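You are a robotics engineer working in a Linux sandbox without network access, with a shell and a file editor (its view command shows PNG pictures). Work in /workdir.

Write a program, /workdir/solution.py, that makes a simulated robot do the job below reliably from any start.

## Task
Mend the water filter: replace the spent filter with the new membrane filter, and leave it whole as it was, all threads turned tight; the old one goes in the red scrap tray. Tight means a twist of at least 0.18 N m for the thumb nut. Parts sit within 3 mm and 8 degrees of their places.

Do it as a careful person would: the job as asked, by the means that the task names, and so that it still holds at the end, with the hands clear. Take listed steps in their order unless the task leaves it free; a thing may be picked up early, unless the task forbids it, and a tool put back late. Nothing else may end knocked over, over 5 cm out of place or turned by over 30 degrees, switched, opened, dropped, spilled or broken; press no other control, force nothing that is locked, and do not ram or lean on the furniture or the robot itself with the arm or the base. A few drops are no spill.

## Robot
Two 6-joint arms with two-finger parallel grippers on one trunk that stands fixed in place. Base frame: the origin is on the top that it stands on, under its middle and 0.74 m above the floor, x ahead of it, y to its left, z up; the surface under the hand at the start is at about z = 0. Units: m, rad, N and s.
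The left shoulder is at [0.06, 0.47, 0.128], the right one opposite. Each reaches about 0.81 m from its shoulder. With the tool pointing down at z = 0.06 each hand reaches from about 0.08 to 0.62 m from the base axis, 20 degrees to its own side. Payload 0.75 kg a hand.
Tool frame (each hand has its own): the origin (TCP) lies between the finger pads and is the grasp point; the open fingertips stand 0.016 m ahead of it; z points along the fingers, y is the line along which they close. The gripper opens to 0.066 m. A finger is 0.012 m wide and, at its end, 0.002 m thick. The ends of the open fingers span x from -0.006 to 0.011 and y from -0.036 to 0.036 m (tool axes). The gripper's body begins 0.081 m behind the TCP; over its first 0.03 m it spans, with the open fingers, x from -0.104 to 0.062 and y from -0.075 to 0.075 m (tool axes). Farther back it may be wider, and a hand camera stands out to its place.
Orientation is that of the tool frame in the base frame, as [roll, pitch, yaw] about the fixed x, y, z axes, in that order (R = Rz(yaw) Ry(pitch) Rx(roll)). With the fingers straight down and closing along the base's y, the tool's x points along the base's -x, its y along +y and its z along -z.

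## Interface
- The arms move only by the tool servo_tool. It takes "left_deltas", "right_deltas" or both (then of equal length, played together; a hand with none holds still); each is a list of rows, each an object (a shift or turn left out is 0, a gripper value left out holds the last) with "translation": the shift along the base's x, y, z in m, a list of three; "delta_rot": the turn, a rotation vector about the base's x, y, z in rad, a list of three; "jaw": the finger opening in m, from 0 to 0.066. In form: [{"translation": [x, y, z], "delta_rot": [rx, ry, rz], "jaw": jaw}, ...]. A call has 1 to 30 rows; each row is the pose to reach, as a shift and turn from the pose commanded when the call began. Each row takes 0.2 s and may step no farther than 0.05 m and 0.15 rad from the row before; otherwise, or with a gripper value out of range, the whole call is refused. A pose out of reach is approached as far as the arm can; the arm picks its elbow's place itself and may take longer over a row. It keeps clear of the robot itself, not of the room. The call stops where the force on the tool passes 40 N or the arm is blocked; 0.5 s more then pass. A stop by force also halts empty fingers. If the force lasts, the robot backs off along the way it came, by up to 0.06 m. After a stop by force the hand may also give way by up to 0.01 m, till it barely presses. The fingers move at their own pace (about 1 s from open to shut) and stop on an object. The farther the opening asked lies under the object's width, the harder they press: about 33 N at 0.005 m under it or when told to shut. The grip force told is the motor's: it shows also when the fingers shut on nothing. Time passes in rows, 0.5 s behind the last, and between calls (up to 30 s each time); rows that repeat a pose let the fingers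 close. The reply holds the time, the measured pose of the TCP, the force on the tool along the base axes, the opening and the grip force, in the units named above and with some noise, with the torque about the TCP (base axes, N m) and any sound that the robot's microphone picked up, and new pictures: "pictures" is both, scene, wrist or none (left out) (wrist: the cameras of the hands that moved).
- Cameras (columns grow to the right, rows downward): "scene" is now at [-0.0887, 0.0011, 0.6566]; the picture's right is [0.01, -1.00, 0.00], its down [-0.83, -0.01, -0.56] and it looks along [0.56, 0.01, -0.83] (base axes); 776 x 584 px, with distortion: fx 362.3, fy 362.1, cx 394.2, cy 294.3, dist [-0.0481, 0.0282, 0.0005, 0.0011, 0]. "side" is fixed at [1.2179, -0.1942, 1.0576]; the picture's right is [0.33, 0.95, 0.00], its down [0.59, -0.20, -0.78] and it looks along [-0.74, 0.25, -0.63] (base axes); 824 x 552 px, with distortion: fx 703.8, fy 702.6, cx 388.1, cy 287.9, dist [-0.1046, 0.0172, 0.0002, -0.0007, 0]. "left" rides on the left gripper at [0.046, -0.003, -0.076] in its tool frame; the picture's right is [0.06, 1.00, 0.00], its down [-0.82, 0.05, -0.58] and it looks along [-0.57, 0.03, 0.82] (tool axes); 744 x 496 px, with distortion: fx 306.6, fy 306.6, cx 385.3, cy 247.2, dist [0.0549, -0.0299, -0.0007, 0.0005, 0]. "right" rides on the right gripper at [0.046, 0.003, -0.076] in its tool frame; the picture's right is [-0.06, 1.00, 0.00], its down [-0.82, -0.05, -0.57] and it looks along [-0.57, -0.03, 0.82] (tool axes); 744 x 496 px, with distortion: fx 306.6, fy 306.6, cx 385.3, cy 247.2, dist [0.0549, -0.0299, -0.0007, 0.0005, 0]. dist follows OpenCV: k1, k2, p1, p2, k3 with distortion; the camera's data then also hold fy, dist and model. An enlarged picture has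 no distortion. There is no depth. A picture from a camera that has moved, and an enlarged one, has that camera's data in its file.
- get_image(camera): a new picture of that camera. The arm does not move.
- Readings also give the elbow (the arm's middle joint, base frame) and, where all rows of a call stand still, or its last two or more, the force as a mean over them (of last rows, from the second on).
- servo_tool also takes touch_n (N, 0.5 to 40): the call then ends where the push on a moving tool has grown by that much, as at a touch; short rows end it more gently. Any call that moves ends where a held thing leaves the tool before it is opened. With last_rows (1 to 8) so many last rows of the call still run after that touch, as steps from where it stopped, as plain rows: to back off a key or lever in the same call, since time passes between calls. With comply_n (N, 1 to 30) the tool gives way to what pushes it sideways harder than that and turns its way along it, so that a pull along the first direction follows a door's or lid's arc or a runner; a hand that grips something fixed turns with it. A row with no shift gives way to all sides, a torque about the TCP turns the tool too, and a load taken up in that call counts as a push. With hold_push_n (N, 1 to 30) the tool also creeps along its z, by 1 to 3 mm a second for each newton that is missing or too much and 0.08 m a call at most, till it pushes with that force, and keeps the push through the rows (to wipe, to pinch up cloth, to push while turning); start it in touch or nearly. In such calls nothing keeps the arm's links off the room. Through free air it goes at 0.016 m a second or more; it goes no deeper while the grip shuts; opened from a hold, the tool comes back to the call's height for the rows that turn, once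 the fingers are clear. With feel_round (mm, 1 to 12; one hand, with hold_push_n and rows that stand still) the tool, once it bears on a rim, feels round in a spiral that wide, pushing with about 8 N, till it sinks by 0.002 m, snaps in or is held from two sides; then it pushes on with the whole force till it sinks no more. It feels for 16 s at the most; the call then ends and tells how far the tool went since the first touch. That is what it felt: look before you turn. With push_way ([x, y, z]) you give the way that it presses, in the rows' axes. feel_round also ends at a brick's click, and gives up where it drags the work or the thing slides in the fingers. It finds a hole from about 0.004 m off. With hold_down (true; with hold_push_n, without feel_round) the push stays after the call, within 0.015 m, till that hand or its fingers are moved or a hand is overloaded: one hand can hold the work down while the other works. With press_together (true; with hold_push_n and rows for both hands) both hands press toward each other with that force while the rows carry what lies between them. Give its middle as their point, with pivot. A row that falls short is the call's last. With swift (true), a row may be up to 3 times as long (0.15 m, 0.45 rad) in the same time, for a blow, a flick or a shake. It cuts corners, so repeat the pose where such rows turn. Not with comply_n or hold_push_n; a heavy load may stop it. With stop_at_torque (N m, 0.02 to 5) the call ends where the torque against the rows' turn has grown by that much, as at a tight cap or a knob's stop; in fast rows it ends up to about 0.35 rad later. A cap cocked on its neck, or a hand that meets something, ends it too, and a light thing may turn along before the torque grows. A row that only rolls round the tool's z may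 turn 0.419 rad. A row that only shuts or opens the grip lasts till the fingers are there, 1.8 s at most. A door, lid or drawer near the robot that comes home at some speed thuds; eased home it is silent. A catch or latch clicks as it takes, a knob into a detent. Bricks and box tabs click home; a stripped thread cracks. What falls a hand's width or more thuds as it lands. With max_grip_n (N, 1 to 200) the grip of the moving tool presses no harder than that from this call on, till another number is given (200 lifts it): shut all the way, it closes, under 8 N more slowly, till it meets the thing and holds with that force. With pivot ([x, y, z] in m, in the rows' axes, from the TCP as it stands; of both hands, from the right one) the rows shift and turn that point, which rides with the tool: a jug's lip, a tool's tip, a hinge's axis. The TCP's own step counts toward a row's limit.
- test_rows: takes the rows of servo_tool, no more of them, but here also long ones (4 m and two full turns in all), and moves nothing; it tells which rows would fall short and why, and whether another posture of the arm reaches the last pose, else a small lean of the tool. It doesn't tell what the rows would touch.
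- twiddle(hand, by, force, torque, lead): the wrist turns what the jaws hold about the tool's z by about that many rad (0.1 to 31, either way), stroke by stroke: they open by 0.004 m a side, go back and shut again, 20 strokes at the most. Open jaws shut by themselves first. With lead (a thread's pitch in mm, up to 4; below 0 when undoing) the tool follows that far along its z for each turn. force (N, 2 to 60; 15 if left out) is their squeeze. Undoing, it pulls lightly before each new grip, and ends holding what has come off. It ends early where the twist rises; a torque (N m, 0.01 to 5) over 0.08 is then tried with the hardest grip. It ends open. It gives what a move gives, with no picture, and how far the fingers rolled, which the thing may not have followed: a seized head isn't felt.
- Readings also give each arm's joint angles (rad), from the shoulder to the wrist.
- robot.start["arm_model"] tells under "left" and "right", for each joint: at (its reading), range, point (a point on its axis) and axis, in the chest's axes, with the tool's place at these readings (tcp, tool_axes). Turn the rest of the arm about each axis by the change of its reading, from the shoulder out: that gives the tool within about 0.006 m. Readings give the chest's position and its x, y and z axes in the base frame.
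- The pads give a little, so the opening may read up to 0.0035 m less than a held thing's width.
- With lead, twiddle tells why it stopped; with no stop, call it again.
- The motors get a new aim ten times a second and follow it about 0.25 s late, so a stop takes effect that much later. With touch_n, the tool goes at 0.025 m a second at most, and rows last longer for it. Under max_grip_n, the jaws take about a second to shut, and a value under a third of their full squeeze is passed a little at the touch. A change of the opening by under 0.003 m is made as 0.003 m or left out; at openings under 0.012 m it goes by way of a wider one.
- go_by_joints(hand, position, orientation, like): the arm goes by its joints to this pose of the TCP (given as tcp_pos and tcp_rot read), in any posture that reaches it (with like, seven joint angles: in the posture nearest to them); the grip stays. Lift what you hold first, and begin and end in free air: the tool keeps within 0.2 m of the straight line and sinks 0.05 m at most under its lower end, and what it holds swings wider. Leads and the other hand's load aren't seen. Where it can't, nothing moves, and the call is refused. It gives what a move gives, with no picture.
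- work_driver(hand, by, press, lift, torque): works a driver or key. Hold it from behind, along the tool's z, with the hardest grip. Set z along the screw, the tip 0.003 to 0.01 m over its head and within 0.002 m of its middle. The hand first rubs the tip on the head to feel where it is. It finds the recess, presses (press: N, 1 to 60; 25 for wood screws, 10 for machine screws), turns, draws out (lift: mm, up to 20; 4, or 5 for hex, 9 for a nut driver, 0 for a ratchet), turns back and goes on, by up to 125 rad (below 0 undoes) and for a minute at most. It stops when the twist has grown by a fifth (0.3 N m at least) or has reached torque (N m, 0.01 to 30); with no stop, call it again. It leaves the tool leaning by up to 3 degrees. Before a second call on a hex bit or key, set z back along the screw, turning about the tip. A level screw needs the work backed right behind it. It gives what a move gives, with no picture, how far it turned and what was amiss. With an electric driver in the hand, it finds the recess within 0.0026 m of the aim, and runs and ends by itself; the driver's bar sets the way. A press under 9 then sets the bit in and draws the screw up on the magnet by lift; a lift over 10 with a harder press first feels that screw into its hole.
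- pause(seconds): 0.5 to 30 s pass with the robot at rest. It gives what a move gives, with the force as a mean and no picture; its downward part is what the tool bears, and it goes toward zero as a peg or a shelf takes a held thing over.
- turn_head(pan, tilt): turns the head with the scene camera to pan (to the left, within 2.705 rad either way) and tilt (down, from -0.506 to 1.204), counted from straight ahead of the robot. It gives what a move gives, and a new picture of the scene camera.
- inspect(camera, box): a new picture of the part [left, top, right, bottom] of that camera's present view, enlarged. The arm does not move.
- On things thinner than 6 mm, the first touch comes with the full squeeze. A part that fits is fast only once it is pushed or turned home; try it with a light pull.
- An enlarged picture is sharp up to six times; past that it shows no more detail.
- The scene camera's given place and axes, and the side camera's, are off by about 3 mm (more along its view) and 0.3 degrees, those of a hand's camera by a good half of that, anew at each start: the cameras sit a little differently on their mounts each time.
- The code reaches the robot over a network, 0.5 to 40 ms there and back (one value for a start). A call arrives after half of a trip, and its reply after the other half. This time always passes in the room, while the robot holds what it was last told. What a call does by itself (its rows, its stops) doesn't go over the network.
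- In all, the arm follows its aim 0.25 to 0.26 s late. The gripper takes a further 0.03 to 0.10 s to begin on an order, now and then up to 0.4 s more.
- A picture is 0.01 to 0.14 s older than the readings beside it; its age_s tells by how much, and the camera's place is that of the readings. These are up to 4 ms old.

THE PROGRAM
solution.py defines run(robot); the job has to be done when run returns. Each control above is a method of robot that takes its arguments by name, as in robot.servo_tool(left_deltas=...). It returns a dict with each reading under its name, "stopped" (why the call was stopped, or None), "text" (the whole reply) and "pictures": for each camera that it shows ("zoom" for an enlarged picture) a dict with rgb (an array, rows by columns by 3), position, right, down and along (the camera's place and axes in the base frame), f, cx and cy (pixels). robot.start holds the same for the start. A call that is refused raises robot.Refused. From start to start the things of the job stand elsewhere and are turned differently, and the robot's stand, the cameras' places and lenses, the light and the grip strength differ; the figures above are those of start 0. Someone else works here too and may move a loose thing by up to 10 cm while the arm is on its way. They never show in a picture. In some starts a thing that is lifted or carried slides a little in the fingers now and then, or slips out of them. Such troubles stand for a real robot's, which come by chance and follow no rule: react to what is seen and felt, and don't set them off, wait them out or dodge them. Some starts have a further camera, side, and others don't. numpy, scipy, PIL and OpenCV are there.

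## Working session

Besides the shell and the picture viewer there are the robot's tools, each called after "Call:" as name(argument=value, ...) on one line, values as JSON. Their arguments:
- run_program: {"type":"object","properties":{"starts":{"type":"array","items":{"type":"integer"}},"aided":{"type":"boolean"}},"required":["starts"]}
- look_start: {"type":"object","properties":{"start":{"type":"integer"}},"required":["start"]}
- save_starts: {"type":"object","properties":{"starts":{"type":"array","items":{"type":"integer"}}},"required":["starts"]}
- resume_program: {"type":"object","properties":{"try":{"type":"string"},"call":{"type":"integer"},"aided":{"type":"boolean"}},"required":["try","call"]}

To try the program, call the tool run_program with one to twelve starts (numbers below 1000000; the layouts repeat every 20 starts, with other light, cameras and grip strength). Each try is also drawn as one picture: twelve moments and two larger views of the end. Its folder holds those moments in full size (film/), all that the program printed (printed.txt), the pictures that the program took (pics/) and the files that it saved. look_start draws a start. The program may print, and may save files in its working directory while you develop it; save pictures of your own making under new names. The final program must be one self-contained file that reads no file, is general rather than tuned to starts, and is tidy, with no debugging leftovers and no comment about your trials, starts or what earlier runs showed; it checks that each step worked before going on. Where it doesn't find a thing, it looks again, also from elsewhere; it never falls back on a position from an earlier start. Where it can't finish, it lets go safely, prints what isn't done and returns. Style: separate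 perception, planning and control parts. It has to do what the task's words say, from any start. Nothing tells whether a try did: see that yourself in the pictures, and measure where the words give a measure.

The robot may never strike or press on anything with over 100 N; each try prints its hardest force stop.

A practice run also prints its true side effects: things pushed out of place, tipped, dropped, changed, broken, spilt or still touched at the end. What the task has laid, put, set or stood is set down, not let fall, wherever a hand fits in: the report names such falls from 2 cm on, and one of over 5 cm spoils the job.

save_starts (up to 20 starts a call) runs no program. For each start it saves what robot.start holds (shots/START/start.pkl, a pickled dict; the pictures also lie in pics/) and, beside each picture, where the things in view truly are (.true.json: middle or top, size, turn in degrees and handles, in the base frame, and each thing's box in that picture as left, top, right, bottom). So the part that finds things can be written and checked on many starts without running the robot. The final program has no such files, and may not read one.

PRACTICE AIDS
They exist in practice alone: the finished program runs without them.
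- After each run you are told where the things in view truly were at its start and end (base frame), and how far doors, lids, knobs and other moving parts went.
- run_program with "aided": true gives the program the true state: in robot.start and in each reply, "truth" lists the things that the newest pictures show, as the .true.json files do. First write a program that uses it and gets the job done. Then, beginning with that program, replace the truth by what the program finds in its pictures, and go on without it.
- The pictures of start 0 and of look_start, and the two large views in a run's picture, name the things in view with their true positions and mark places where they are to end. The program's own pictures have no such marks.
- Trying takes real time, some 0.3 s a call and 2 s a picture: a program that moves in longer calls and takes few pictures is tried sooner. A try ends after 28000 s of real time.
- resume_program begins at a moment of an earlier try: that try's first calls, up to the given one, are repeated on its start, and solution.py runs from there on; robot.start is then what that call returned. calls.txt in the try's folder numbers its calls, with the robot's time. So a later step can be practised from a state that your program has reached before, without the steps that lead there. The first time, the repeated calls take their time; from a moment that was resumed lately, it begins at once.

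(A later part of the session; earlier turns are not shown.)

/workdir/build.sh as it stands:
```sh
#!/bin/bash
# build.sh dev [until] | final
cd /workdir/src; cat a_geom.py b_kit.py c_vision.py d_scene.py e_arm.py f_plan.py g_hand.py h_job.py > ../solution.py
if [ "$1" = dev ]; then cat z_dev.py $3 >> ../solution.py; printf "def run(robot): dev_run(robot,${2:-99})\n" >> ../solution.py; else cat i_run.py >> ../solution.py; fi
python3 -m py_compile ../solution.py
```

```bash
cd /workdir && cat src/z_dev.py; awk 'length>120{print FILENAME": "FNR}' src/[a-i]_*.py
```

```text
import pickle, time, os, glob, traceback
def fmt(v,k=1e3): return '['+' '.join('%.1f'%(x*k) for x in np.ravel(v))+']'
def fpose(e): return fmt(e[:3])+fmt(e[3:],1/DEG)
class Rec:
    def __init__(s, robot):
        s._r=robot; s.start=robot.start; s.Refused=robot.Refused; s.n=0; s.tag=''; s.t0=time.time(); s.clock=robot.start['clock']; s.truth=None
        s._keep('start',{},robot.start)
    def _keep(s,name,kw,r):
        q={k:v for k,v in r.items() if k!='pictures'}
        q['pictures']={c:{k:(v if k!='rgb' else cv2.imencode('.png',v)[1]) for k,v in p.items()} for c,p in (r.get('pictures') or {}).items()}
        with open('log.pkl','ab') as f: pickle.dump((s.n,s.tag,name,kw,q),f)
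        s.last=r; s.clock=r.get('clock',s.clock)
        if r.get('pictures'): s.truth=r.get('truth')
    def __getattr__(s,name):
        def call(**kw):
            r=getattr(s._r,name)(**kw); s.n+=1
            s._keep(name,kw,r)
            if r.get('stopped') or r.get('heard'): T('     !!',name,r.get('stopped'),r.get('heard'))
            return r
        return call
REC=None; JOB=None
def T(*a):
    with open('trace.txt','a') as f: print('#%d t%.0f'%(REC.n,REC.clock),*a,file=f)
import builtins
def print(*a,**k):
    builtins.print(*a,**k)
    if not k and REC: T('PRINT',*a)
def state(job):
    S=job.scene
    d=dict(colours=[p.material for p in S.filters],board=S.board.place,rack=S.rack.place,parts={p.name:(p.place,p.state) for p in S.parts},
           scene={k:v for k,v in vars(S).items() if isinstance(v,(float,int,np.ndarray))},room=[b.place for b in job.bar_room],
           job={k:v for k,v in vars(job).items() if isinstance(v,(float,int,np.ndarray,set))})
    for side,h in job.hands.items():
        plain=lambda o:{k:v for k,v in vars(o).items() if isinstance(v,(float,bool,str,np.ndarray))}
        d[side]=dict(hand=plain(h),held=h.held and h.held.name,arm=plain(h.arm),chain=plain(h.arm.chain),lag=plain(h.arm.lag))
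    return d
def restore(job,d):
    S=job.scene; S.stock(d['colours']); S.board.place=d['board']; S.rack.place=d['rack']; vars(S).update(d['scene']); vars(job).update(d.get('job',{}))
    for p in S.parts: p.place,p.state=d['parts'][p.name]
    job.bar_room=[S.bar.stand_in(p) for p in d['room']]
    for side,h in job.hands.items():
        e=d[side]; h.hold=None; vars(h).update(e['hand']); h.held=([p for p in S.parts if p.name==e['held']]+[None])[0]
        vars(h.arm).update(e['arm']); vars(h.arm.chain).update(e['chain']); vars(h.arm.lag).update(e['lag'])
TRUE={'spent filter':'spent filter','new filter':'new membrane filter','clamp bar':'clamp bar','scrap tray':'red scrap tray','white filter':'sediment filter','blue filter':'carbon filter','green filter':'polishing filter'}
def vs_truth(part):
    name=TRUE.get(part.name) or part.name.split(' ',1)[1]
    tr=[t for t in REC.truth or [] if t['name']==name]; rk=[t for t in REC.truth or [] if t['name']=='blue kit board']
    if not tr or not rk: return part.name+':-'
    c=part.centre-np.r_[JOB.scene.board.place[:2,3]-rk[0]['centre'][:2],0]
    t=min(tr,key=lambda t:norm(np.array(t['centre'])-c))
    return '%s err%s z%.1f tilt %.1f/%s'%(part.name,fmt(c-t['centre']),part.place[2,3]*1e3,part.tilt/DEG,t['tilt'])+('' if part.round and 'filter' not in name else ' yaw %.1f/%.0f'%(yaw_of(part.place)/DEG,t['yaw']+90))
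def hook(cls,name,after):
    f=getattr(cls,name)
    def g(s,*a,**k):
        arm=s.arm if hasattr(s,'arm') else s
        pre=arm.pose if hasattr(arm,'pose') else None
        if name=='locate':
            with open('looks.pkl','ab') as fh: pickle.dump((REC.n,s.side,[p.name for p in (a[1] if len(a)>1 else ())],state(JOB)),fh)
        r=f(s,*a,**k); after(s,a,k,r,pre); return r
    setattr(cls,name,g)
def a_locate(h,a,k,r,pre):
    S=h.scene; parts=list(a[1] if len(a)>1 else ())+[h.held]*(h.held is not None)
    T(h.side[0],'look',r,'%.2f/%d'%agreement(h.outlines,[b for b in S.bodies() if b is not h.held]),'corr',fpose(difference(h.arm.pose,pre)),'|',*['%s %.2f/%d;'%(vs_truth(p),*agreement(h.outlines,[p])) for p in parts],
      *(['hold',fpose(difference(h.hold,h.hold0))] if h.held and getattr(h,'hold0',None) is not None else []))
def rel(arm): return fmt(arm.pose[:3,3]-JOB.scene.rack.place[:3,3])
def install():
    hook(Hand,'locate',a_locate)
    hook(Arm,'move',lambda s,a,k,r,p:T(s.side[0],'move',rel(s),'miss',fpose(difference(a[0],s.pose))))
    hook(Arm,'settle',lambda s,a,k,r,p:T(s.side[0],'settle',fpose(difference(a[0]@pose(a[1]),p@pose(a[1]))),'->',fpose(difference(a[0]@pose(a[1]),s.pose@pose(a[1])))))
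    hook(Arm,'push',lambda s,a,k,r,p:T(s.side[0],'push',a[0][2],'moved',fpose(difference(s.pose,p)),rel(s),'F',REC.last.get(s.side+'_force'),'w',s.width))
    hook(Arm,'grip',lambda s,a,k,r,p:T(s.side[0],'grip',a,'moved',fpose(difference(s.pose,p)),'w',s.width))
    hook(Arm,'wind',lambda s,a,k,r,p:T(s.side[0],'wind %.2f'%a[0],'lag %.1f'%((a[0]-s.winding)*1e3),'Tz',s.torque[2],'twist %.3f'%s.twist(),'moved',fmt((s.pose-p)[:3,3]),rel(s),'w',s.width))
    hook(Groping,'missed',lambda s,a,k,r,p:T('   MISSED',fpose(a[0])))
    hook(Scene,'find',lambda s,a,k,r,p:T('   find',r,a[1].state,vs_truth(a[1])))
    hook(Scene,'read_label',lambda s,a,k,r,p:T('   label +-%.0f'%(r/DEG),vs_truth(s.fresh)))
    hook(Job,'recover',lambda s,a,k,r,p:T('   recovered'))
    hook(Hand,'go',lambda s,a,k,r,p:T(s.side[0],'go',rel(s.arm),'miss',fpose(difference(a[0],s.arm.pose)),'q',s.arm.joints.round(2),'lean %.0f'%(angle_between(-s.arm.pose[:3,2],EZ)/DEG)))
    hook(Hand,'close_on',lambda s,a,k,r,p:setattr(s,'hold0',s.hold))
def dev_run(robot,until=99):
    global REC,JOB
    REC=Rec(robot); install(); first=0
    number=int(os.getcwd().split('start')[-1].split('_')[0]); os.makedirs('/workdir/ck',exist_ok=True)
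    if robot.start['clock']>0.5:
        cks=[pickle.load(open(f,'rb')) for f in glob.glob(f'/workdir/ck/{number}_*.ck')]
        key=lambda c:abs(c['clock']-robot.start['clock'])+1e3*norm(np.array(c['at'])-np.r_[robot.start['left_tcp_pos'],robot.start['right_tcp_pos']])
        ck=min(cks,key=key); print('resume',ck['step'],ck['n'],key(ck))
        REC.start=pickle.load(open(f'/workdir/ck/{number}.start','rb')); JOB=Job(REC); restore(JOB,ck['state']); first=ck['step']; REC.n=ck['n']
    else:
        pickle.dump(dict(robot.start),open(f'/workdir/ck/{number}.start','wb')); JOB=Job(REC)
    for k,(text,step,args) in list(enumerate(JOB.steps()))[first:until]:
        T('=====',k,text)
        try: ok=JOB.perform(text,step,args)
        except Exception as e:
            T(traceback.format_exc()); print('CRASH',k,text,repr(e)); break
        if not ok: print('FAILED',k,text); JOB.give_up(); break
        if k in (16,): REC.get_image(camera='scene')
        r=REC.pause(seconds=0.5)
        pickle.dump(dict(step=k+1,n=REC.n,clock=r['clock'],at=np.r_[r['left_tcp_pos'],r['right_tcp_pos']],state=state(JOB)),open(f'/workdir/ck/{number}_{os.path.basename(os.getcwd())[:3]}_{k+1}.ck','wb'))
        T('checkpoint',k+1)
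    print('calls',REC.n,'clock',REC.clock,'real %.0f'%(time.time()-REC.t0))
```

```bash
cd /workdir && tail -n 8 v/m0.txt | cut -c1-200; tail -n 8 v/m1.txt | cut -c1-200; grep -A14 "===== 8" /tmp/mock_start900000/trace.txt | cut -c1-200
```

```text
The right thumb nut is tight: 0.42 N m.
The left thumb nut is tight: 0.42 N m.
calls 764 clock 1010.8000000000527 real 31
0 pictures 151 min elbow 0.67 leans ['10', '10', '15', '15', '10', '10']
The right thumb nut is tight: 0.42 N m.
The left thumb nut is tight: 0.42 N m.
calls 767 clock 1022.9000000000542 real 34
17 pictures 151 min elbow 0.69 leans ['10', '10', '15', '15', '10', '10']
#329 t458 ===== 8 turn its label to the front
#330 t461 r go [-24.2 -66.3 232.5] miss [-0.1 0.2 -0.5][-0.1 0.1 0.0] q [ 1.03  0.39  1.01 -0.    1.74  0.08] lean 0
#331 t461 r look True 0.00/0 corr [0.0 0.0 0.0][0.0 0.0 0.0] | new filter:- 0.00/0;
#331 t461    label +-46 new filter:-
#332 t465 r go [-38.0 -17.8 231.9] miss [-0.1 0.1 0.1][0.0 0.0 0.0] q [1.11 0.58 0.71 0.   1.86 1.51] lean 0
#333 t465 r look True 0.00/0 corr [0.0 0.0 0.0][0.0 0.0 0.0] | new filter:- 0.00/0;
#333 t465    label +-2 new filter:-
#334 t468 r go [1.2 -32.8 214.8] miss [-0.1 -0.0 0.2][0.0 0.0 0.0] q [1.02 0.59 0.75 0.   1.81 0.78] lean 0
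#335 t468 r look True 0.00/0 corr [0.0 0.0 0.0][0.0 0.0 0.0] | new filter:- 0.00/0;
#336 t469 r move [1.1 -32.9 192.9] miss [0.0 0.1 -0.9][-0.1 0.1 0.0]
#337 t469 r look True 0.00/0 corr [0.0 0.0 0.0][0.0 0.0 0.0] | new filter:- 0.00/0;
#337 t469 r settle [-0.0 0.1 -0.9][-0.1 0.1 0.0] -> [-0.0 0.1 -0.9][-0.1 0.1 0.0]
#338 t471 r move [1.2 -32.9 170.3] miss [-0.0 0.0 -0.3][-0.0 0.0 0.0]
#338 t471 r settle [-0.0 0.0 -0.3][-0.0 0.0 0.0] -> [-0.0 0.0 -0.3][-0.0 0.0 0.0]
#340 t473 r grip (0,) moved [0.0 0.0 0.0][0.0 0.0 0.0] w 0.014
```

```bash
cd /workdir && rm -rf src_v7 && cp -r src src_v7 && ./build.sh dev 99 && df -h /workdir | tail -1
```

```text
/dev/vda        252G   12G   70G  15% /
```

Call:
run_program(starts=[78,79,80,81,82,83,84,85,86,87,88,89], aided=true)

```text
start 78: the program ran to its end; ended at 1032 s after 725 calls; force stops 0; side effects: none; picture: runs/018_start78/film.png
truly, at the start (base frame, m): sediment filter middle [0.32, 0.09, 0.098], turned -90.0 degrees; carbon filter middle [0.32, 0.027, 0.098], turned -90.0 degrees; new membrane filter middle [0.31, -0.265, 0.084], turned -90.0 degrees; polishing filter middle [0.32, -0.099, 0.098], turned -90.0 degrees; clamp bar middle [0.32, -0.005, 0.153], turned -90.0 degrees; thumb nut middle [0.32, 0.145, 0.166], turned -90.0 degrees; pipe link middle [0.32, 0.058, 0.175], turned -90.0 degrees; thumb nut middle [0.32, -0.155, 0.166], turned -90.0 degrees; pipe link middle [0.32, -0.068, 0.175], turned -90.0 degrees; spent filter middle [0.32, -0.036, 0.098], turned -90.0 degrees; filter scrap top [0.31, 0.263, 0.013], turned -90.0 degrees; filter rack middle [0.32, -0.005, 0.093], turned -90.0 degrees; blue kit board middle [0.31, -0.005, 0.012], turned -90.0 degrees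; red scrap tray middle [0.31, 0.263, 0.027], turned -90.0 degrees; filter leaflet middle [0.58, 0.294, 0.133], turned -90.0 degrees
truly, at the end (base frame, m): sediment filter middle [0.322, 0.09, 0.098], turned -90.0 degrees; carbon filter middle [0.322, 0.027, 0.098], turned -90.0 degrees; new membrane filter middle [0.322, -0.037, 0.098], turned -90.0 degrees; polishing filter middle [0.322, -0.099, 0.098], turned -90.0 degrees; clamp bar middle [0.323, -0.005, 0.153], turned -90.0 degrees; thumb nut middle [0.322, 0.145, 0.166], turned -55.0 degrees; pipe link middle [0.322, 0.058, 0.175], turned -90.0 degrees; thumb nut middle [0.322, -0.155, 0.166], turned -175.0 degrees; pipe link middle [0.322, -0.068, 0.175], turned -90.0 degrees; spent filter middle [0.311, 0.265, 0.088], turned -89.0 degrees; filter scrap top [0.311, 0.263, 0.013], turned -90.0 degrees; red scrap tray middle [0.311, 0.263, 0.027], turned -90.0 degrees; filter leaflet middle [0.58, 0.294, 0.133], turned -90.0 degrees
The right thumb nut is tight: 0.33 N m.
While trying to put the left thumb nut on: the left thumb nut is not seen in its place.
The left thumb nut is tight: 0.33 N m.
calls 725 clock 1031.5 real 4990

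start 79: the program ran to its end; ended at 1024 s after 735 calls; force stops 0; side effects: none; picture: runs/018_start79/film.png
truly, at the start (base frame, m): sediment filter middle [0.32, 0.09, 0.098], turned -90.0 degrees; carbon filter middle [0.32, 0.027, 0.098], turned -90.0 degrees; new membrane filter middle [0.359, -0.285, 0.084], turned 151.0 degrees; polishing filter middle [0.32, -0.099, 0.098], turned -90.0 degrees; clamp bar middle [0.32, -0.005, 0.153], turned -90.0 degrees; thumb nut middle [0.32, 0.145, 0.166], turned -90.0 degrees; pipe link middle [0.32, 0.058, 0.175], turned -90.0 degrees; thumb nut middle [0.32, -0.155, 0.166], turned -90.0 degrees; pipe link middle [0.32, -0.068, 0.175], turned -90.0 degrees; spent filter middle [0.32, -0.036, 0.098], turned -90.0 degrees; filter scrap top [0.31, 0.263, 0.013], turned -90.0 degrees; filter rack middle [0.32, -0.005, 0.093], turned -90.0 degrees; blue kit board middle [0.31, -0.005, 0.012], turned -90.0 degrees; red scrap tray middle [0.31, 0.263, 0.027], turned -90.0 degrees; filter leaflet middle [0.585, 0.339, 0.133], turned -90.0 degrees
truly, at the end (base frame, m): sediment filter middle [0.318, 0.09, 0.098], turned -90.0 degrees; carbon filter middle [0.319, 0.027, 0.098], turned -90.0 degrees; new membrane filter middle [0.318, -0.037, 0.098], turned -92.0 degrees; polishing filter middle [0.319, -0.099, 0.098], turned -90.0 degrees; clamp bar middle [0.319, -0.006, 0.153], turned -89.0 degrees; thumb nut middle [0.318, 0.145, 0.166], turned -75.0 degrees; pipe link middle [0.318, 0.058, 0.175], turned -90.0 degrees; thumb nut middle [0.319, -0.155, 0.166], turned -165.0 degrees; pipe link middle [0.319, -0.068, 0.175], turned -89.0 degrees; spent filter middle [0.308,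 0.264, 0.088], turned -90.0 degrees; filter scrap top [0.31, 0.263, 0.013], turned -90.0 degrees; red scrap tray middle [0.31, 0.263, 0.027], turned -90.0 degrees; filter leaflet middle [0.585, 0.339, 0.133], turned -90.0 degrees
The right thumb nut is tight: 0.35 N m.
The left thumb nut is tight: 0.38 N m.
calls 735 clock 1024.0 real 4663

start 80: the program ran to its end; ended at 1002 s after 735 calls; force stops 0; side effects: none; picture: runs/018_start80/film.png
truly, at the start (base frame, m): sediment filter middle [0.32, 0.09, 0.098], turned -90.0 degrees; carbon filter middle [0.32, 0.027, 0.098], turned -90.0 degrees; new membrane filter middle [0.31, -0.265, 0.084], turned -90.0 degrees; polishing filter middle [0.32, -0.099, 0.098], turned -90.0 degrees; clamp bar middle [0.32, -0.005, 0.153], turned -90.0 degrees; thumb nut middle [0.32, 0.145, 0.166], turned -90.0 degrees; pipe link middle [0.32, 0.058, 0.175], turned -90.0 degrees; thumb nut middle [0.32, -0.155, 0.166], turned -90.0 degrees; pipe link middle [0.32, -0.068, 0.175], turned -90.0 degrees; spent filter middle [0.32, -0.036, 0.098], turned -90.0 degrees; filter scrap top [0.31, 0.263, 0.013], turned -90.0 degrees; filter rack middle [0.32, -0.005, 0.093], turned -90.0 degrees; blue kit board middle [0.31, -0.005, 0.012], turned -90.0 degrees; red scrap tray middle [0.31, 0.263, 0.027], turned -90.0 degrees; filter leaflet middle [0.583, 0.344, 0.133], turned -91.0 degrees
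truly, at the end (base frame, m): sediment filter middle [0.321, 0.091, 0.098], turned -89.0 degrees; carbon filter middle [0.322, 0.028, 0.098], turned -89.0 degrees; new membrane filter middle [0.322, -0.036, 0.098], turned -88.0 degrees; polishing filter middle [0.324, -0.098, 0.098], turned -89.0 degrees; clamp bar middle [0.322, -0.005, 0.153], turned -89.0 degrees; thumb nut middle [0.321, 0.146, 0.166], turned -76.0 degrees; pipe link middle [0.322, 0.059, 0.175], turned -89.0 degrees; thumb nut middle [0.324, -0.154, 0.166], turned -166.0 degrees; pipe link middle [0.323, -0.067, 0.175], turned -89.0 degrees; spent filter middle [0.31, 0.264, 0.088], turned -89.0 degrees; filter scrap top [0.31, 0.263, 0.013], turned -90.0 degrees; red scrap tray middle [0.31, 0.263, 0.027], turned -90.0 degrees; filter leaflet middle [0.583, 0.344, 0.133], turned -91.0 degrees
The right thumb nut is tight: 0.34 N m.
The left thumb nut is tight: 0.33 N m.
calls 735 clock 1001.9 real 4719

start 81: the program ran to its end; ended at 963 s after 688 calls; force stops 0; side effects: none; picture: runs/018_start81/film.png
truly, at the start (base frame, m): sediment filter middle [0.27, 0.09, 0.098], turned -90.0 degrees; carbon filter middle [0.27, 0.027, 0.098], turned -90.0 degrees; new membrane filter middle [0.26, -0.265, 0.084], turned -90.0 degrees; polishing filter middle [0.27, -0.099, 0.098], turned -90.0 degrees; clamp bar middle [0.27, -0.005, 0.153], turned -90.0 degrees; thumb nut middle [0.27, 0.145, 0.166], turned -90.0 degrees; pipe link middle [0.27, 0.058, 0.175], turned -90.0 degrees; thumb nut middle [0.27, -0.155, 0.166], turned -90.0 degrees; pipe link middle [0.27, -0.068, 0.175], turned -90.0 degrees; spent filter middle [0.27, -0.036, 0.098], turned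 -90.0 degrees; filter scrap top [0.26, 0.263, 0.013], turned -90.0 degrees; filter rack middle [0.27, -0.005, 0.093], turned -90.0 degrees; blue kit board middle [0.26, -0.005, 0.012], turned -90.0 degrees; red scrap tray middle [0.26, 0.263, 0.027], turned -90.0 degrees; filter leaflet middle [0.535, 0.318, 0.133], turned -91.0 degrees
truly, at the end (base frame, m): sediment filter middle [0.27, 0.09, 0.098], turned -90.0 degrees; carbon filter middle [0.27, 0.027, 0.098], turned -90.0 degrees; new membrane filter middle [0.27, -0.037, 0.098], turned -88.0 degrees; polishing filter middle [0.27, -0.099, 0.098], turned -90.0 degrees; clamp bar middle [0.27, -0.006, 0.153], turned -90.0 degrees; thumb nut middle [0.27, 0.145, 0.166], turned -78.0 degrees; pipe link middle [0.27, 0.058, 0.175], turned -90.0 degrees; thumb nut middle [0.271, -0.155, 0.166], turned -179.0 degrees; pipe link middle [0.27, -0.068, 0.175], turned -89.0 degrees; spent filter middle [0.26, 0.265, 0.088], turned -90.0 degrees; filter scrap top [0.26, 0.263, 0.013], turned -90.0 degrees; red scrap tray middle [0.26, 0.263, 0.027], turned -90.0 degrees; filter leaflet middle [0.535, 0.318, 0.133], turned -91.0 degrees
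The right thumb nut is tight: 0.35 N m.
The left thumb nut is tight: 0.36 N m.
calls 688 clock 962.9 real 4605

start 82: the program ran to its end; ended at 1022 s after 722 calls; force stops 0; side effects: none; picture: runs/018_start82/film.png
truly, at the start (base frame, m): sediment filter middle [0.32, 0.09, 0.098], turned -90.0 degrees; carbon filter middle [0.32, 0.027, 0.098], turned -90.0 degrees; new membrane filter middle [0.31, -0.265, 0.084], turned -90.0 degrees; polishing filter middle [0.32, -0.099, 0.098], turned -90.0 degrees; clamp bar middle [0.32, -0.005, 0.153], turned -90.0 degrees; thumb nut middle [0.32, 0.145, 0.166], turned -90.0 degrees; pipe link middle [0.32, 0.058, 0.175], turned -90.0 degrees; thumb nut middle [0.32, -0.155, 0.166], turned -90.0 degrees; pipe link middle [0.32, -0.068, 0.175], turned -90.0 degrees; spent filter middle [0.32, -0.036, 0.098], turned -90.0 degrees; filter scrap top [0.31, 0.263, 0.013], turned -90.0 degrees; filter rack middle [0.32, -0.005, 0.093], turned -90.0 degrees; blue kit board middle [0.31, -0.005, 0.012], turned -90.0 degrees; red scrap tray middle [0.31, 0.263, 0.027], turned -90.0 degrees; filter leaflet middle [0.565, 0.325, 0.133], turned -90.0 degrees
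truly, at the end (base frame, m): sediment filter middle [0.321, 0.09, 0.098], turned -90.0 degrees; carbon filter middle [0.32, 0.027, 0.098], turned -90.0 degrees; new membrane filter middle [0.32, -0.037, 0.098], turned -89.0 degrees; polishing filter middle [0.321, -0.099, 0.098], turned -90.0 degrees; clamp bar middle [0.32, -0.006, 0.153], turned -90.0 degrees; thumb nut middle [0.321, 0.145, 0.166], turned -75.0 degrees; pipe link middle [0.321, 0.058, 0.175], turned -90.0 degrees; thumb nut middle [0.321, -0.155, 0.166], turned 160.0 degrees; pipe link middle [0.321, -0.068, 0.175], turned -90.0 degrees; spent filter middle [0.307, 0.265, 0.088], turned -90.0 degrees; filter scrap top [0.31, 0.263, 0.013], turned -90.0 degrees; red scrap tray middle [0.31, 0.263, 0.027], turned -90.0 degrees; filter leaflet middle [0.565, 0.325, 0.133], turned -90.0 degrees
The right thumb nut is tight: 0.37 N m.
The left thumb nut is tight: 0.34 N m.
While trying to push the left pipe link on: the left pipe link is not seen in its place.
calls 722 clock 1021.9 real 4629

start 83: the program ran to its end; ended at 1049 s after 767 calls; force stops 0; side effects: none; picture: runs/018_start83/film.png
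truly, at the start (base frame, m): sediment filter middle [0.32, 0.09, 0.098], turned -90.0 degrees; carbon filter middle [0.32, 0.027, 0.098], turned -90.0 degrees; new membrane filter middle [0.31, -0.265, 0.084], turned -90.0 degrees; polishing filter middle [0.32, -0.099, 0.098], turned -90.0 degrees; clamp bar middle [0.32, -0.005, 0.153], turned -90.0 degrees; thumb nut middle [0.32, 0.145, 0.166], turned -90.0 degrees; pipe link middle [0.32, 0.058, 0.175], turned -90.0 degrees; thumb nut middle [0.32, -0.155, 0.166], turned -90.0 degrees; pipe link middle [0.32, -0.068, 0.175], turned -90.0 degrees; spent filter middle [0.32, -0.036, 0.098], turned -90.0 degrees; filter scrap top [0.31, 0.263, 0.013], turned -90.0 degrees; filter rack middle [0.32, -0.005, 0.093], turned -90.0 degrees; blue kit board middle [0.31, -0.005, 0.012], turned -90.0 degrees; red scrap tray middle [0.31, 0.263, 0.027], turned -90.0 degrees; filter leaflet middle [0.576, 0.331, 0.133], turned -92.0 degrees
truly, at the end (base frame, m): sediment filter middle [0.319, 0.091, 0.098], turned -90.0 degrees; carbon filter middle [0.319, 0.028, 0.098], turned -90.0 degrees; new membrane filter middle [0.318, -0.036, 0.098], turned -89.0 degrees; polishing filter middle [0.318, -0.099, 0.098], turned -90.0 degrees; clamp bar middle [0.319, -0.004, 0.153], turned -90.0 degrees; thumb nut middle [0.319, 0.146, 0.166], turned -61.0 degrees; pipe link middle [0.319, 0.059, 0.175], turned -90.0 degrees; thumb nut middle [0.318, -0.154, 0.166], turned -179.0 degrees; pipe link middle [0.318, -0.067, 0.175], turned -89.0 degrees; spent filter middle [0.311, 0.266, 0.088], turned -90.0 degrees; filter scrap top [0.31, 0.263, 0.013], turned -90.0 degrees; red scrap tray middle [0.31, 0.263, 0.027],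 turned -90.0 degrees; filter leaflet middle [0.576, 0.331, 0.133], turned -92.0 degrees
The right thumb nut is tight: 0.34 N m.
The left thumb nut is tight: 0.33 N m.
calls 767 clock 1048.8 real 4919

start 84: the program ran to its end; ended at 961 s after 599 calls; force stops 1, the hardest at 40 N; side effects: none; picture: runs/018_start84/film.png
truly, at the start (base frame, m): sediment filter middle [0.32, 0.04, 0.098], turned -90.0 degrees; carbon filter middle [0.32, -0.023, 0.098], turned -90.0 degrees; new membrane filter middle [0.31, -0.315, 0.084], turned -90.0 degrees; polishing filter middle [0.32, -0.149, 0.098], turned -90.0 degrees; clamp bar middle [0.32, -0.055, 0.153], turned -90.0 degrees; thumb nut middle [0.32, 0.095, 0.166], turned -90.0 degrees; pipe link middle [0.32, 0.008, 0.175], turned -90.0 degrees; thumb nut middle [0.32, -0.205, 0.166], turned -90.0 degrees; pipe link middle [0.32, -0.118, 0.175], turned -90.0 degrees; spent filter middle [0.32, -0.086, 0.098], turned -90.0 degrees; filter scrap top [0.31, 0.213, 0.013], turned -90.0 degrees; filter rack middle [0.32, -0.055, 0.093], turned -90.0 degrees; blue kit board middle [0.31, -0.055, 0.012], turned -90.0 degrees; filter leaflet middle [0.575, 0.299, 0.133], turned -88.0 degrees; red scrap tray middle [0.31, 0.213, 0.027], turned -90.0 degrees
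truly, at the end (base frame, m): sediment filter middle [0.319, 0.04, 0.098], turned -90.0 degrees; carbon filter middle [0.319, -0.023, 0.098], turned -90.0 degrees; new membrane filter middle [0.318, -0.086, 0.098], turned -90.0 degrees; polishing filter middle [0.319, -0.149, 0.098], turned -90.0 degrees; clamp bar middle [0.2, -0.059, 0.014], turned -90.0 degrees; thumb nut middle [0.349, 0.355, 0.009], turned -45.0 degrees; pipe link middle [0.172, 0.138, 0.026], turned 81.0 degrees; thumb nut middle [0.349, -0.466, 0.009], turned -136.0 degrees; pipe link middle [0.108, -0.277, 0.017], turned -91.0 degrees; spent filter middle [0.309, 0.214, 0.088], turned -90.0 degrees; filter scrap top [0.31, 0.213, 0.013], turned -90.0 degrees; red scrap tray middle [0.31, 0.213, 0.027], turned -90.0 degrees; filter leaflet middle [0.575, 0.299, 0.133], turned -88.0 degrees; filter rack middle [0.319, -0.054, 0.093], turned -90.0 degrees; blue kit board middle [0.31, -0.055, 0.012], turned -90.0 degrees
While trying to lift the clamp bar off: the right arm was stopped in row 6 (right hand): the held thing left the tool; the commanded pose is now the measured one.
While trying to put the clamp bar back: the right hand has no grip on the clamp bar.
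While trying to put the clamp bar back: the right hand has no grip on the clamp bar.
While trying to put the clamp bar back: the clamp bar has swung in the fingers.
While trying to put the clamp bar back: the clamp bar does not go home.
While trying to put the clamp bar back: the clamp bar has swung in the fingers.
While trying to put the clamp bar back: the right arm was stopped in row 13 (right hand): the force on the tool passed its limit at 40 N (the readings are from after the stop); the commanded pose is now the measured one.
FAILED 9 put the clamp bar back
calls 599 clock 961.4 real 4339

start 85: the program ran to its end; ended at 1034 s after 762 calls; force stops 0; side effects: none; picture: runs/018_start85/film.png
truly, at the start (base frame, m): sediment filter middle [0.32, 0.09, 0.098], turned -90.0 degrees; carbon filter middle [0.32, 0.027, 0.098], turned -90.0 degrees; new membrane filter middle [0.31, -0.265, 0.084], turned -90.0 degrees; polishing filter middle [0.32, -0.099, 0.098], turned -90.0 degrees; clamp bar middle [0.32, -0.005, 0.153], turned -90.0 degrees; thumb nut middle [0.32, 0.145, 0.166], turned -90.0 degrees; pipe link middle [0.32, 0.058, 0.175], turned -90.0 degrees; thumb nut middle [0.32, -0.155, 0.166], turned -90.0 degrees; pipe link middle [0.32, -0.068, 0.175], turned -90.0 degrees; spent filter middle [0.32, -0.036, 0.098], turned -90.0 degrees; filter scrap top [0.31, 0.263, 0.013], turned -90.0 degrees; filter rack middle [0.32, -0.005, 0.093], turned -90.0 degrees; red scrap tray middle [0.31, 0.263, 0.027], turned -90.0 degrees; blue kit board middle [0.31, -0.005, 0.012], turned -90.0 degrees; filter leaflet middle [0.574, 0.324, 0.133], turned -92.0 degrees
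truly, at the end (base frame, m): sediment filter middle [0.32, 0.09, 0.098], turned -90.0 degrees; carbon filter middle [0.32, 0.027, 0.098], turned -90.0 degrees; new membrane filter middle [0.32, -0.036, 0.098], turned -89.0 degrees; polishing filter middle [0.32, -0.099, 0.098], turned -90.0 degrees; clamp bar middle [0.319, -0.005, 0.153], turned -90.0 degrees; thumb nut middle [0.32, 0.146, 0.166], turned -58.0 degrees; pipe link middle [0.32, 0.059, 0.175], turned -90.0 degrees; thumb nut middle [0.32, -0.154, 0.166], turned 179.0 degrees; pipe link middle [0.32, -0.067, 0.175], turned -90.0 degrees; spent filter middle [0.31, 0.265, 0.088], turned -90.0 degrees; filter scrap top [0.31, 0.263, 0.013], turned -90.0 degrees; red scrap tray middle [0.31, 0.263, 0.027], turned -90.0 degrees; filter leaflet middle [0.574, 0.324, 0.133], turned -92.0 degrees
The right thumb nut is tight: 0.32 N m.
The left thumb nut is tight: 0.33 N m.
While trying to push the right pipe link on: the right pipe link is not seen in its place.
calls 762 clock 1033.6 real 4629

start 86: the program ran to its end; ended at 1000 s after 725 calls; force stops 0; side effects: none; picture: runs/018_start86/film.png
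truly, at the start (base frame, m): sediment filter middle [0.32, 0.09, 0.098], turned -90.0 degrees; carbon filter middle [0.32, 0.027, 0.098], turned -90.0 degrees; new membrane filter middle [0.31, -0.265, 0.084], turned -90.0 degrees; polishing filter middle [0.32, -0.099, 0.098], turned -90.0 degrees; clamp bar middle [0.32, -0.005, 0.153], turned -90.0 degrees; thumb nut middle [0.32, 0.145, 0.166], turned -90.0 degrees; pipe link middle [0.32, 0.058, 0.175], turned -90.0 degrees; thumb nut middle [0.32, -0.155, 0.166], turned -90.0 degrees; pipe link middle [0.32, -0.068, 0.175], turned -90.0 degrees; spent filter middle [0.32, -0.036, 0.098], turned -90.0 degrees; filter scrap top [0.31, 0.263, 0.013], turned -90.0 degrees; filter rack middle [0.32, -0.005, 0.093], turned -90.0 degrees; blue kit board middle [0.31, -0.005, 0.012], turned -90.0 degrees; red scrap tray middle [0.31, 0.263, 0.027], turned -90.0 degrees
truly, at the end (base frame, m): sediment filter middle [0.319, 0.09, 0.098], turned -90.0 degrees; carbon filter middle [0.319, 0.027, 0.098], turned -90.0 degrees; new membrane filter middle [0.319, -0.037, 0.098], turned -93.0 degrees; polishing filter middle [0.319, -0.099, 0.098], turned -90.0 degrees; clamp bar middle [0.318, -0.006, 0.153], turned -90.0 degrees; thumb nut middle [0.319, 0.145, 0.166], turned -58.0 degrees; pipe link middle [0.319, 0.058, 0.175], turned -90.0 degrees; thumb nut middle [0.319, -0.155, 0.166], turned -162.0 degrees; pipe link middle [0.319, -0.068, 0.175], turned -90.0 degrees; spent filter middle [0.309, 0.263, 0.088], turned -90.0 degrees; filter scrap top [0.31, 0.263, 0.013], turned -90.0 degrees; red scrap tray middle [0.31, 0.263, 0.027], turned -90.0 degrees; filter leaflet middle [0.575, 0.345, 0.133],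 turned -93.0 degrees
The right thumb nut is tight: 0.35 N m.
The left thumb nut is tight: 0.33 N m.
calls 725 clock 999.5 real 4776

start 87: the program ran to its end; ended at 1024 s after 725 calls; force stops 0; side effects: none; picture: runs/018_start87/film.png
truly, at the start (base frame, m): sediment filter middle [0.32, 0.09, 0.098], turned -90.0 degrees; carbon filter middle [0.32, 0.027, 0.098], turned -90.0 degrees; new membrane filter middle [0.31, -0.265, 0.084], turned -90.0 degrees; polishing filter middle [0.32, -0.099, 0.098], turned -90.0 degrees; clamp bar middle [0.32, -0.005, 0.153], turned -90.0 degrees; thumb nut middle [0.32, 0.145, 0.166], turned -90.0 degrees; pipe link middle [0.32, 0.058, 0.175], turned -90.0 degrees; thumb nut middle [0.32, -0.155, 0.166], turned -90.0 degrees; pipe link middle [0.32, -0.068, 0.175], turned -90.0 degrees; spent filter middle [0.32, -0.036, 0.098], turned -90.0 degrees; filter scrap top [0.31, 0.263, 0.013], turned -90.0 degrees; filter rack middle [0.32, -0.005, 0.093], turned -90.0 degrees; blue kit board middle [0.31, -0.005, 0.012], turned -90.0 degrees; red scrap tray middle [0.31, 0.263, 0.027], turned -90.0 degrees; filter leaflet middle [0.568, 0.344, 0.133], turned -91.0 degrees
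truly, at the end (base frame, m): sediment filter middle [0.32, 0.09, 0.098], turned -90.0 degrees; carbon filter middle [0.32, 0.027, 0.098], turned -90.0 degrees; new membrane filter middle [0.318, -0.037, 0.098], turned -91.0 degrees; polishing filter middle [0.318, -0.099, 0.098], turned -91.0 degrees; clamp bar middle [0.318, -0.005, 0.153], turned -91.0 degrees; thumb nut middle [0.32, 0.146, 0.166], turned -77.0 degrees; pipe link middle [0.32, 0.059, 0.175], turned -90.0 degrees; thumb nut middle [0.318, -0.154, 0.166], turned 179.0 degrees; pipe link middle [0.319, -0.067, 0.175], turned -90.0 degrees; spent filter middle [0.309, 0.264, 0.088], turned -91.0 degrees; filter scrap top [0.31, 0.263, 0.013], turned -90.0 degrees; red scrap tray middle [0.31, 0.263, 0.027], turned -90.0 degrees; filter leaflet middle [0.568, 0.344, 0.133], turned -91.0 degrees
The right thumb nut is tight: 0.35 N m.
The left thumb nut is tight: 0.34 N m.
calls 725 clock 1023.5 real 4790

start 88: the program ran to its end; ended at 1027 s after 733 calls; force stops 0; side effects: none; picture: runs/018_start88/film.png
truly, at the start (base frame, m): sediment filter middle [0.32, 0.09, 0.098], turned -90.0 degrees; carbon filter middle [0.32, 0.027, 0.098], turned -90.0 degrees; new membrane filter middle [0.358, -0.29, 0.084], turned -23.0 degrees; polishing filter middle [0.32, -0.099, 0.098], turned -90.0 degrees; clamp bar middle [0.32, -0.005, 0.153], turned -90.0 degrees; thumb nut middle [0.32, 0.145, 0.166], turned -90.0 degrees; pipe link middle [0.32, 0.058, 0.175], turned -90.0 degrees; thumb nut middle [0.32, -0.155, 0.166], turned -90.0 degrees; pipe link middle [0.32, -0.068, 0.175], turned -90.0 degrees; spent filter middle [0.32, -0.036, 0.098], turned -90.0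 degrees; filter scrap top [0.31, 0.263, 0.013], turned -90.0 degrees; filter rack middle [0.32, -0.005, 0.093], turned -90.0 degrees; blue kit board middle [0.31, -0.005, 0.012], turned -90.0 degrees; red scrap tray middle [0.31, 0.263, 0.027], turned -90.0 degrees; filter leaflet middle [0.581, 0.314, 0.133], turned -90.0 degrees
truly, at the end (base frame, m): sediment filter middle [0.32, 0.09, 0.098], turned -90.0 degrees; carbon filter middle [0.32, 0.027, 0.098], turned -90.0 degrees; new membrane filter middle [0.32, -0.037, 0.098], turned -91.0 degrees; polishing filter middle [0.32, -0.099, 0.098], turned -90.0 degrees; clamp bar middle [0.319, -0.005, 0.153], turned -90.0 degrees; thumb nut middle [0.32, 0.146, 0.166], turned -76.0 degrees; pipe link middle [0.32, 0.059, 0.175], turned -90.0 degrees; thumb nut middle [0.32, -0.154, 0.166], turned 180.0 degrees; pipe link middle [0.32, -0.067, 0.175], turned -89.0 degrees; spent filter middle [0.309, 0.265, 0.088], turned -91.0 degrees; filter scrap top [0.31, 0.263, 0.013], turned -90.0 degrees; red scrap tray middle [0.31, 0.263, 0.027], turned -90.0 degrees; filter leaflet middle [0.581, 0.314, 0.133], turned -90.0 degrees
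The right thumb nut is tight: 0.27 N m.
While trying to put the left thumb nut on: the left thumb nut is not seen in its place.
The left thumb nut is tight: 0.32 N m.
calls 733 clock 1026.7 real 4714

start 89: the program ran to its end; ended at 1009 s after 734 calls; force stops 0; side effects: none; picture: runs/018_start89/film.png
truly, at the start (base frame, m): sediment filter middle [0.32, 0.09, 0.098], turned -90.0 degrees; carbon filter middle [0.32, 0.027, 0.098], turned -90.0 degrees; new membrane filter middle [0.31, -0.265, 0.084], turned -90.0 degrees; polishing filter middle [0.32, -0.099, 0.098], turned -90.0 degrees; clamp bar middle [0.32, -0.005, 0.153], turned -90.0 degrees; thumb nut middle [0.32, 0.145, 0.166], turned -90.0 degrees; pipe link middle [0.32, 0.058, 0.175], turned -90.0 degrees; thumb nut middle [0.32, -0.155, 0.166], turned -90.0 degrees; pipe link middle [0.32, -0.068, 0.175], turned -90.0 degrees; spent filter middle [0.32, -0.036, 0.098], turned -90.0 degrees; filter scrap top [0.31, 0.263, 0.013], turned -90.0 degrees; filter rack middle [0.32, -0.005, 0.093], turned -90.0 degrees; blue kit board middle [0.31, -0.005, 0.012], turned -90.0 degrees; red scrap tray middle [0.31, 0.263, 0.027], turned -90.0 degrees; filter leaflet middle [0.574, 0.324, 0.133], turned -89.0 degrees
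truly, at the end (base frame, m): sediment filter middle [0.32, 0.09, 0.098], turned -90.0 degrees; carbon filter middle [0.32, 0.027, 0.098], turned -90.0 degrees; new membrane filter middle [0.32, -0.036, 0.098], turned -91.0 degrees; polishing filter middle [0.32, -0.099, 0.098], turned -90.0 degrees; clamp bar middle [0.319, -0.005, 0.153], turned -90.0 degrees; thumb nut middle [0.321, 0.146, 0.166], turned -59.0 degrees; pipe link middle [0.32, 0.059, 0.175], turned -90.0 degrees; thumb nut middle [0.32, -0.154, 0.166], turned -151.0 degrees; pipe link middle [0.32, -0.067, 0.175], turned -90.0 degrees; spent filter middle [0.309, 0.265, 0.088], turned -90.0 degrees; filter scrap top [0.31, 0.263, 0.013], turned -90.0 degrees; red scrap tray middle [0.31, 0.263, 0.027], turned -90.0 degrees; filter leaflet middle [0.574, 0.324, 0.133], turned -89.0 degrees
The right thumb nut is tight: 0.35 N m.
The left thumb nut is tight: 0.33 N m.
calls 734 clock 1009.1 real 4856
```

```bash
cd /workdir && grep -n "=====\|PRINT\|!!\|MISSED\|recovered\|find" runs/018_start84/trace.txt | cut -c1-220 | tail -n 50; cat runs/018_start84/printed.txt | tail -n 5 | cut -c1-200
```

```text
1:#0 t0 ===== 0 look the kit over
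2:#1 t0    find True loose scrap tray err[-1.4 -1.3 -0.5] z9.0 tilt 0.0/0 yaw -0.2/0
13:#15 t26    find True loose scrap tray err[-1.1 -1.0 -0.5] z9.0 tilt 0.0/0 yaw 0.3/0
14:#17 t26    find True loose new filter err[0.2 -0.1 -0.5] z9.0 tilt 0.0/0 yaw -2.5/0
17:#18 t36 ===== 1 pull the right pipe link off
26:#27 t49      !! servo_tool None pop
44:#43 t68 ===== 2 pull the left pipe link off
54:#56 t91      !! servo_tool None pop
73:#74 t119 ===== 3 unscrew the left thumb nut
150:#158 t246 ===== 4 unscrew the right thumb nut
230:#240 t371 ===== 5 lift the clamp bar off
243:#253 t392      !! servo_tool stopped in row 6 (right hand): the held thing left the tool; the commanded pose is now the measured one thud
244:#253 t392 PRINT While trying to lift the clamp bar off: the right arm was stopped in row 6 (right hand): the held thing left the tool; the commanded pose is now the measured one.
249:#262 t402    find True loose clamp bar err[3.5 -0.5 -0.5] z9.0 tilt 0.0/0 yaw 0.5/0
250:#262 t402    recovered
252:#263 t407 ===== 6 put the spent filter in the scrap tray
278:#289 t444 ===== 7 put the new filter in
311:#320 t484 ===== 8 turn its label to the front
316:#323 t488 ===== 9 put the clamp bar back
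328:#339 t543    find True loose clamp bar err[-0.7 0.2 -0.5] z9.0 tilt 0.0/0 yaw 2.0/2
329:#339 t543 PRINT While trying to put the clamp bar back: the right hand has no grip on the clamp bar.
330:#340 t543    recovered
342:#354 t593    find True loose clamp bar err[-0.6 0.3 -0.5] z9.0 tilt 0.0/0 yaw -0.7/-1
343:#354 t593 PRINT While trying to put the clamp bar back: the right hand has no grip on the clamp bar.
344:#355 t593    recovered
356:#367 t626    find False lost clamp bar err[-7.4 -1.5 -0.5] z9.0 tilt 0.0/0 yaw -1.1/2
359:#369 t633    find True loose clamp bar err[2.4 -63.5 -0.5] z9.0 tilt 0.0/0 yaw 2.1/2
382:#390 t674    MISSED [0.4 0.1 25.3][-0.1 0.2 -0.0]
391:#400 t684    MISSED [-0.3 -0.1 25.2][-0.5 0.3 -0.0]
402:#417 t701    MISSED [0.7 1.9 25.2][-0.0 0.2 0.1]
411:#426 t710    MISSED [-0.3 1.0 25.4][-0.1 0.3 0.0]
420:#434 t718 PRINT While trying to put the clamp bar back: the clamp bar has swung in the fingers.
426:#441 t733    recovered
471:#489 t799 PRINT While trying to put the clamp bar back: the clamp bar does not go home.
488:#508 t834    recovered
511:#529 t866    MISSED [1.2 0.7 25.3][-0.2 -0.2 0.2]
520:#537 t874    MISSED [0.2 0.7 25.1][-0.1 -0.3 -0.3]
529:#545 t883    MISSED [0.2 -0.2 25.1][0.1 0.1 -0.1]
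538:#554 t892    MISSED [-0.9 0.8 25.5][0.1 0.3 -0.0]
547:#562 t900    MISSED [0.0 -0.6 25.3][0.1 0.3 0.2]
557:#575 t914 PRINT While trying to put the clamp bar back: the clamp bar has swung in the fingers.
563:#582 t929    recovered
564:#584 t937      !! servo_tool stopped in row 13 (right hand): the force on the tool passed its limit at 40 N (the readings are from after the stop); the commanded pose is now the measured one None
565:#584 t937 PRINT While trying to put the clamp bar back: the right arm was stopped in row 13 (right hand): the force on the tool passed its limit at 40 N (the readings are from after the stop); the commanded pose is n
566:#584 t937 PRINT FAILED 9 put the clamp bar back
580:#599 t961 PRINT calls 599 clock 961.4 real 4339
While trying to put the clamp bar back: the clamp bar does not go home.
While trying to put the clamp bar back: the clamp bar has swung in the fingers.
While trying to put the clamp bar back: the right arm was stopped in row 13 (right hand): the force on the tool passed its limit at 40 N (the readings are from after the stop); the commanded pose is n
FAILED 9 put the clamp bar back
calls 599 clock 961.4 real 4339
```

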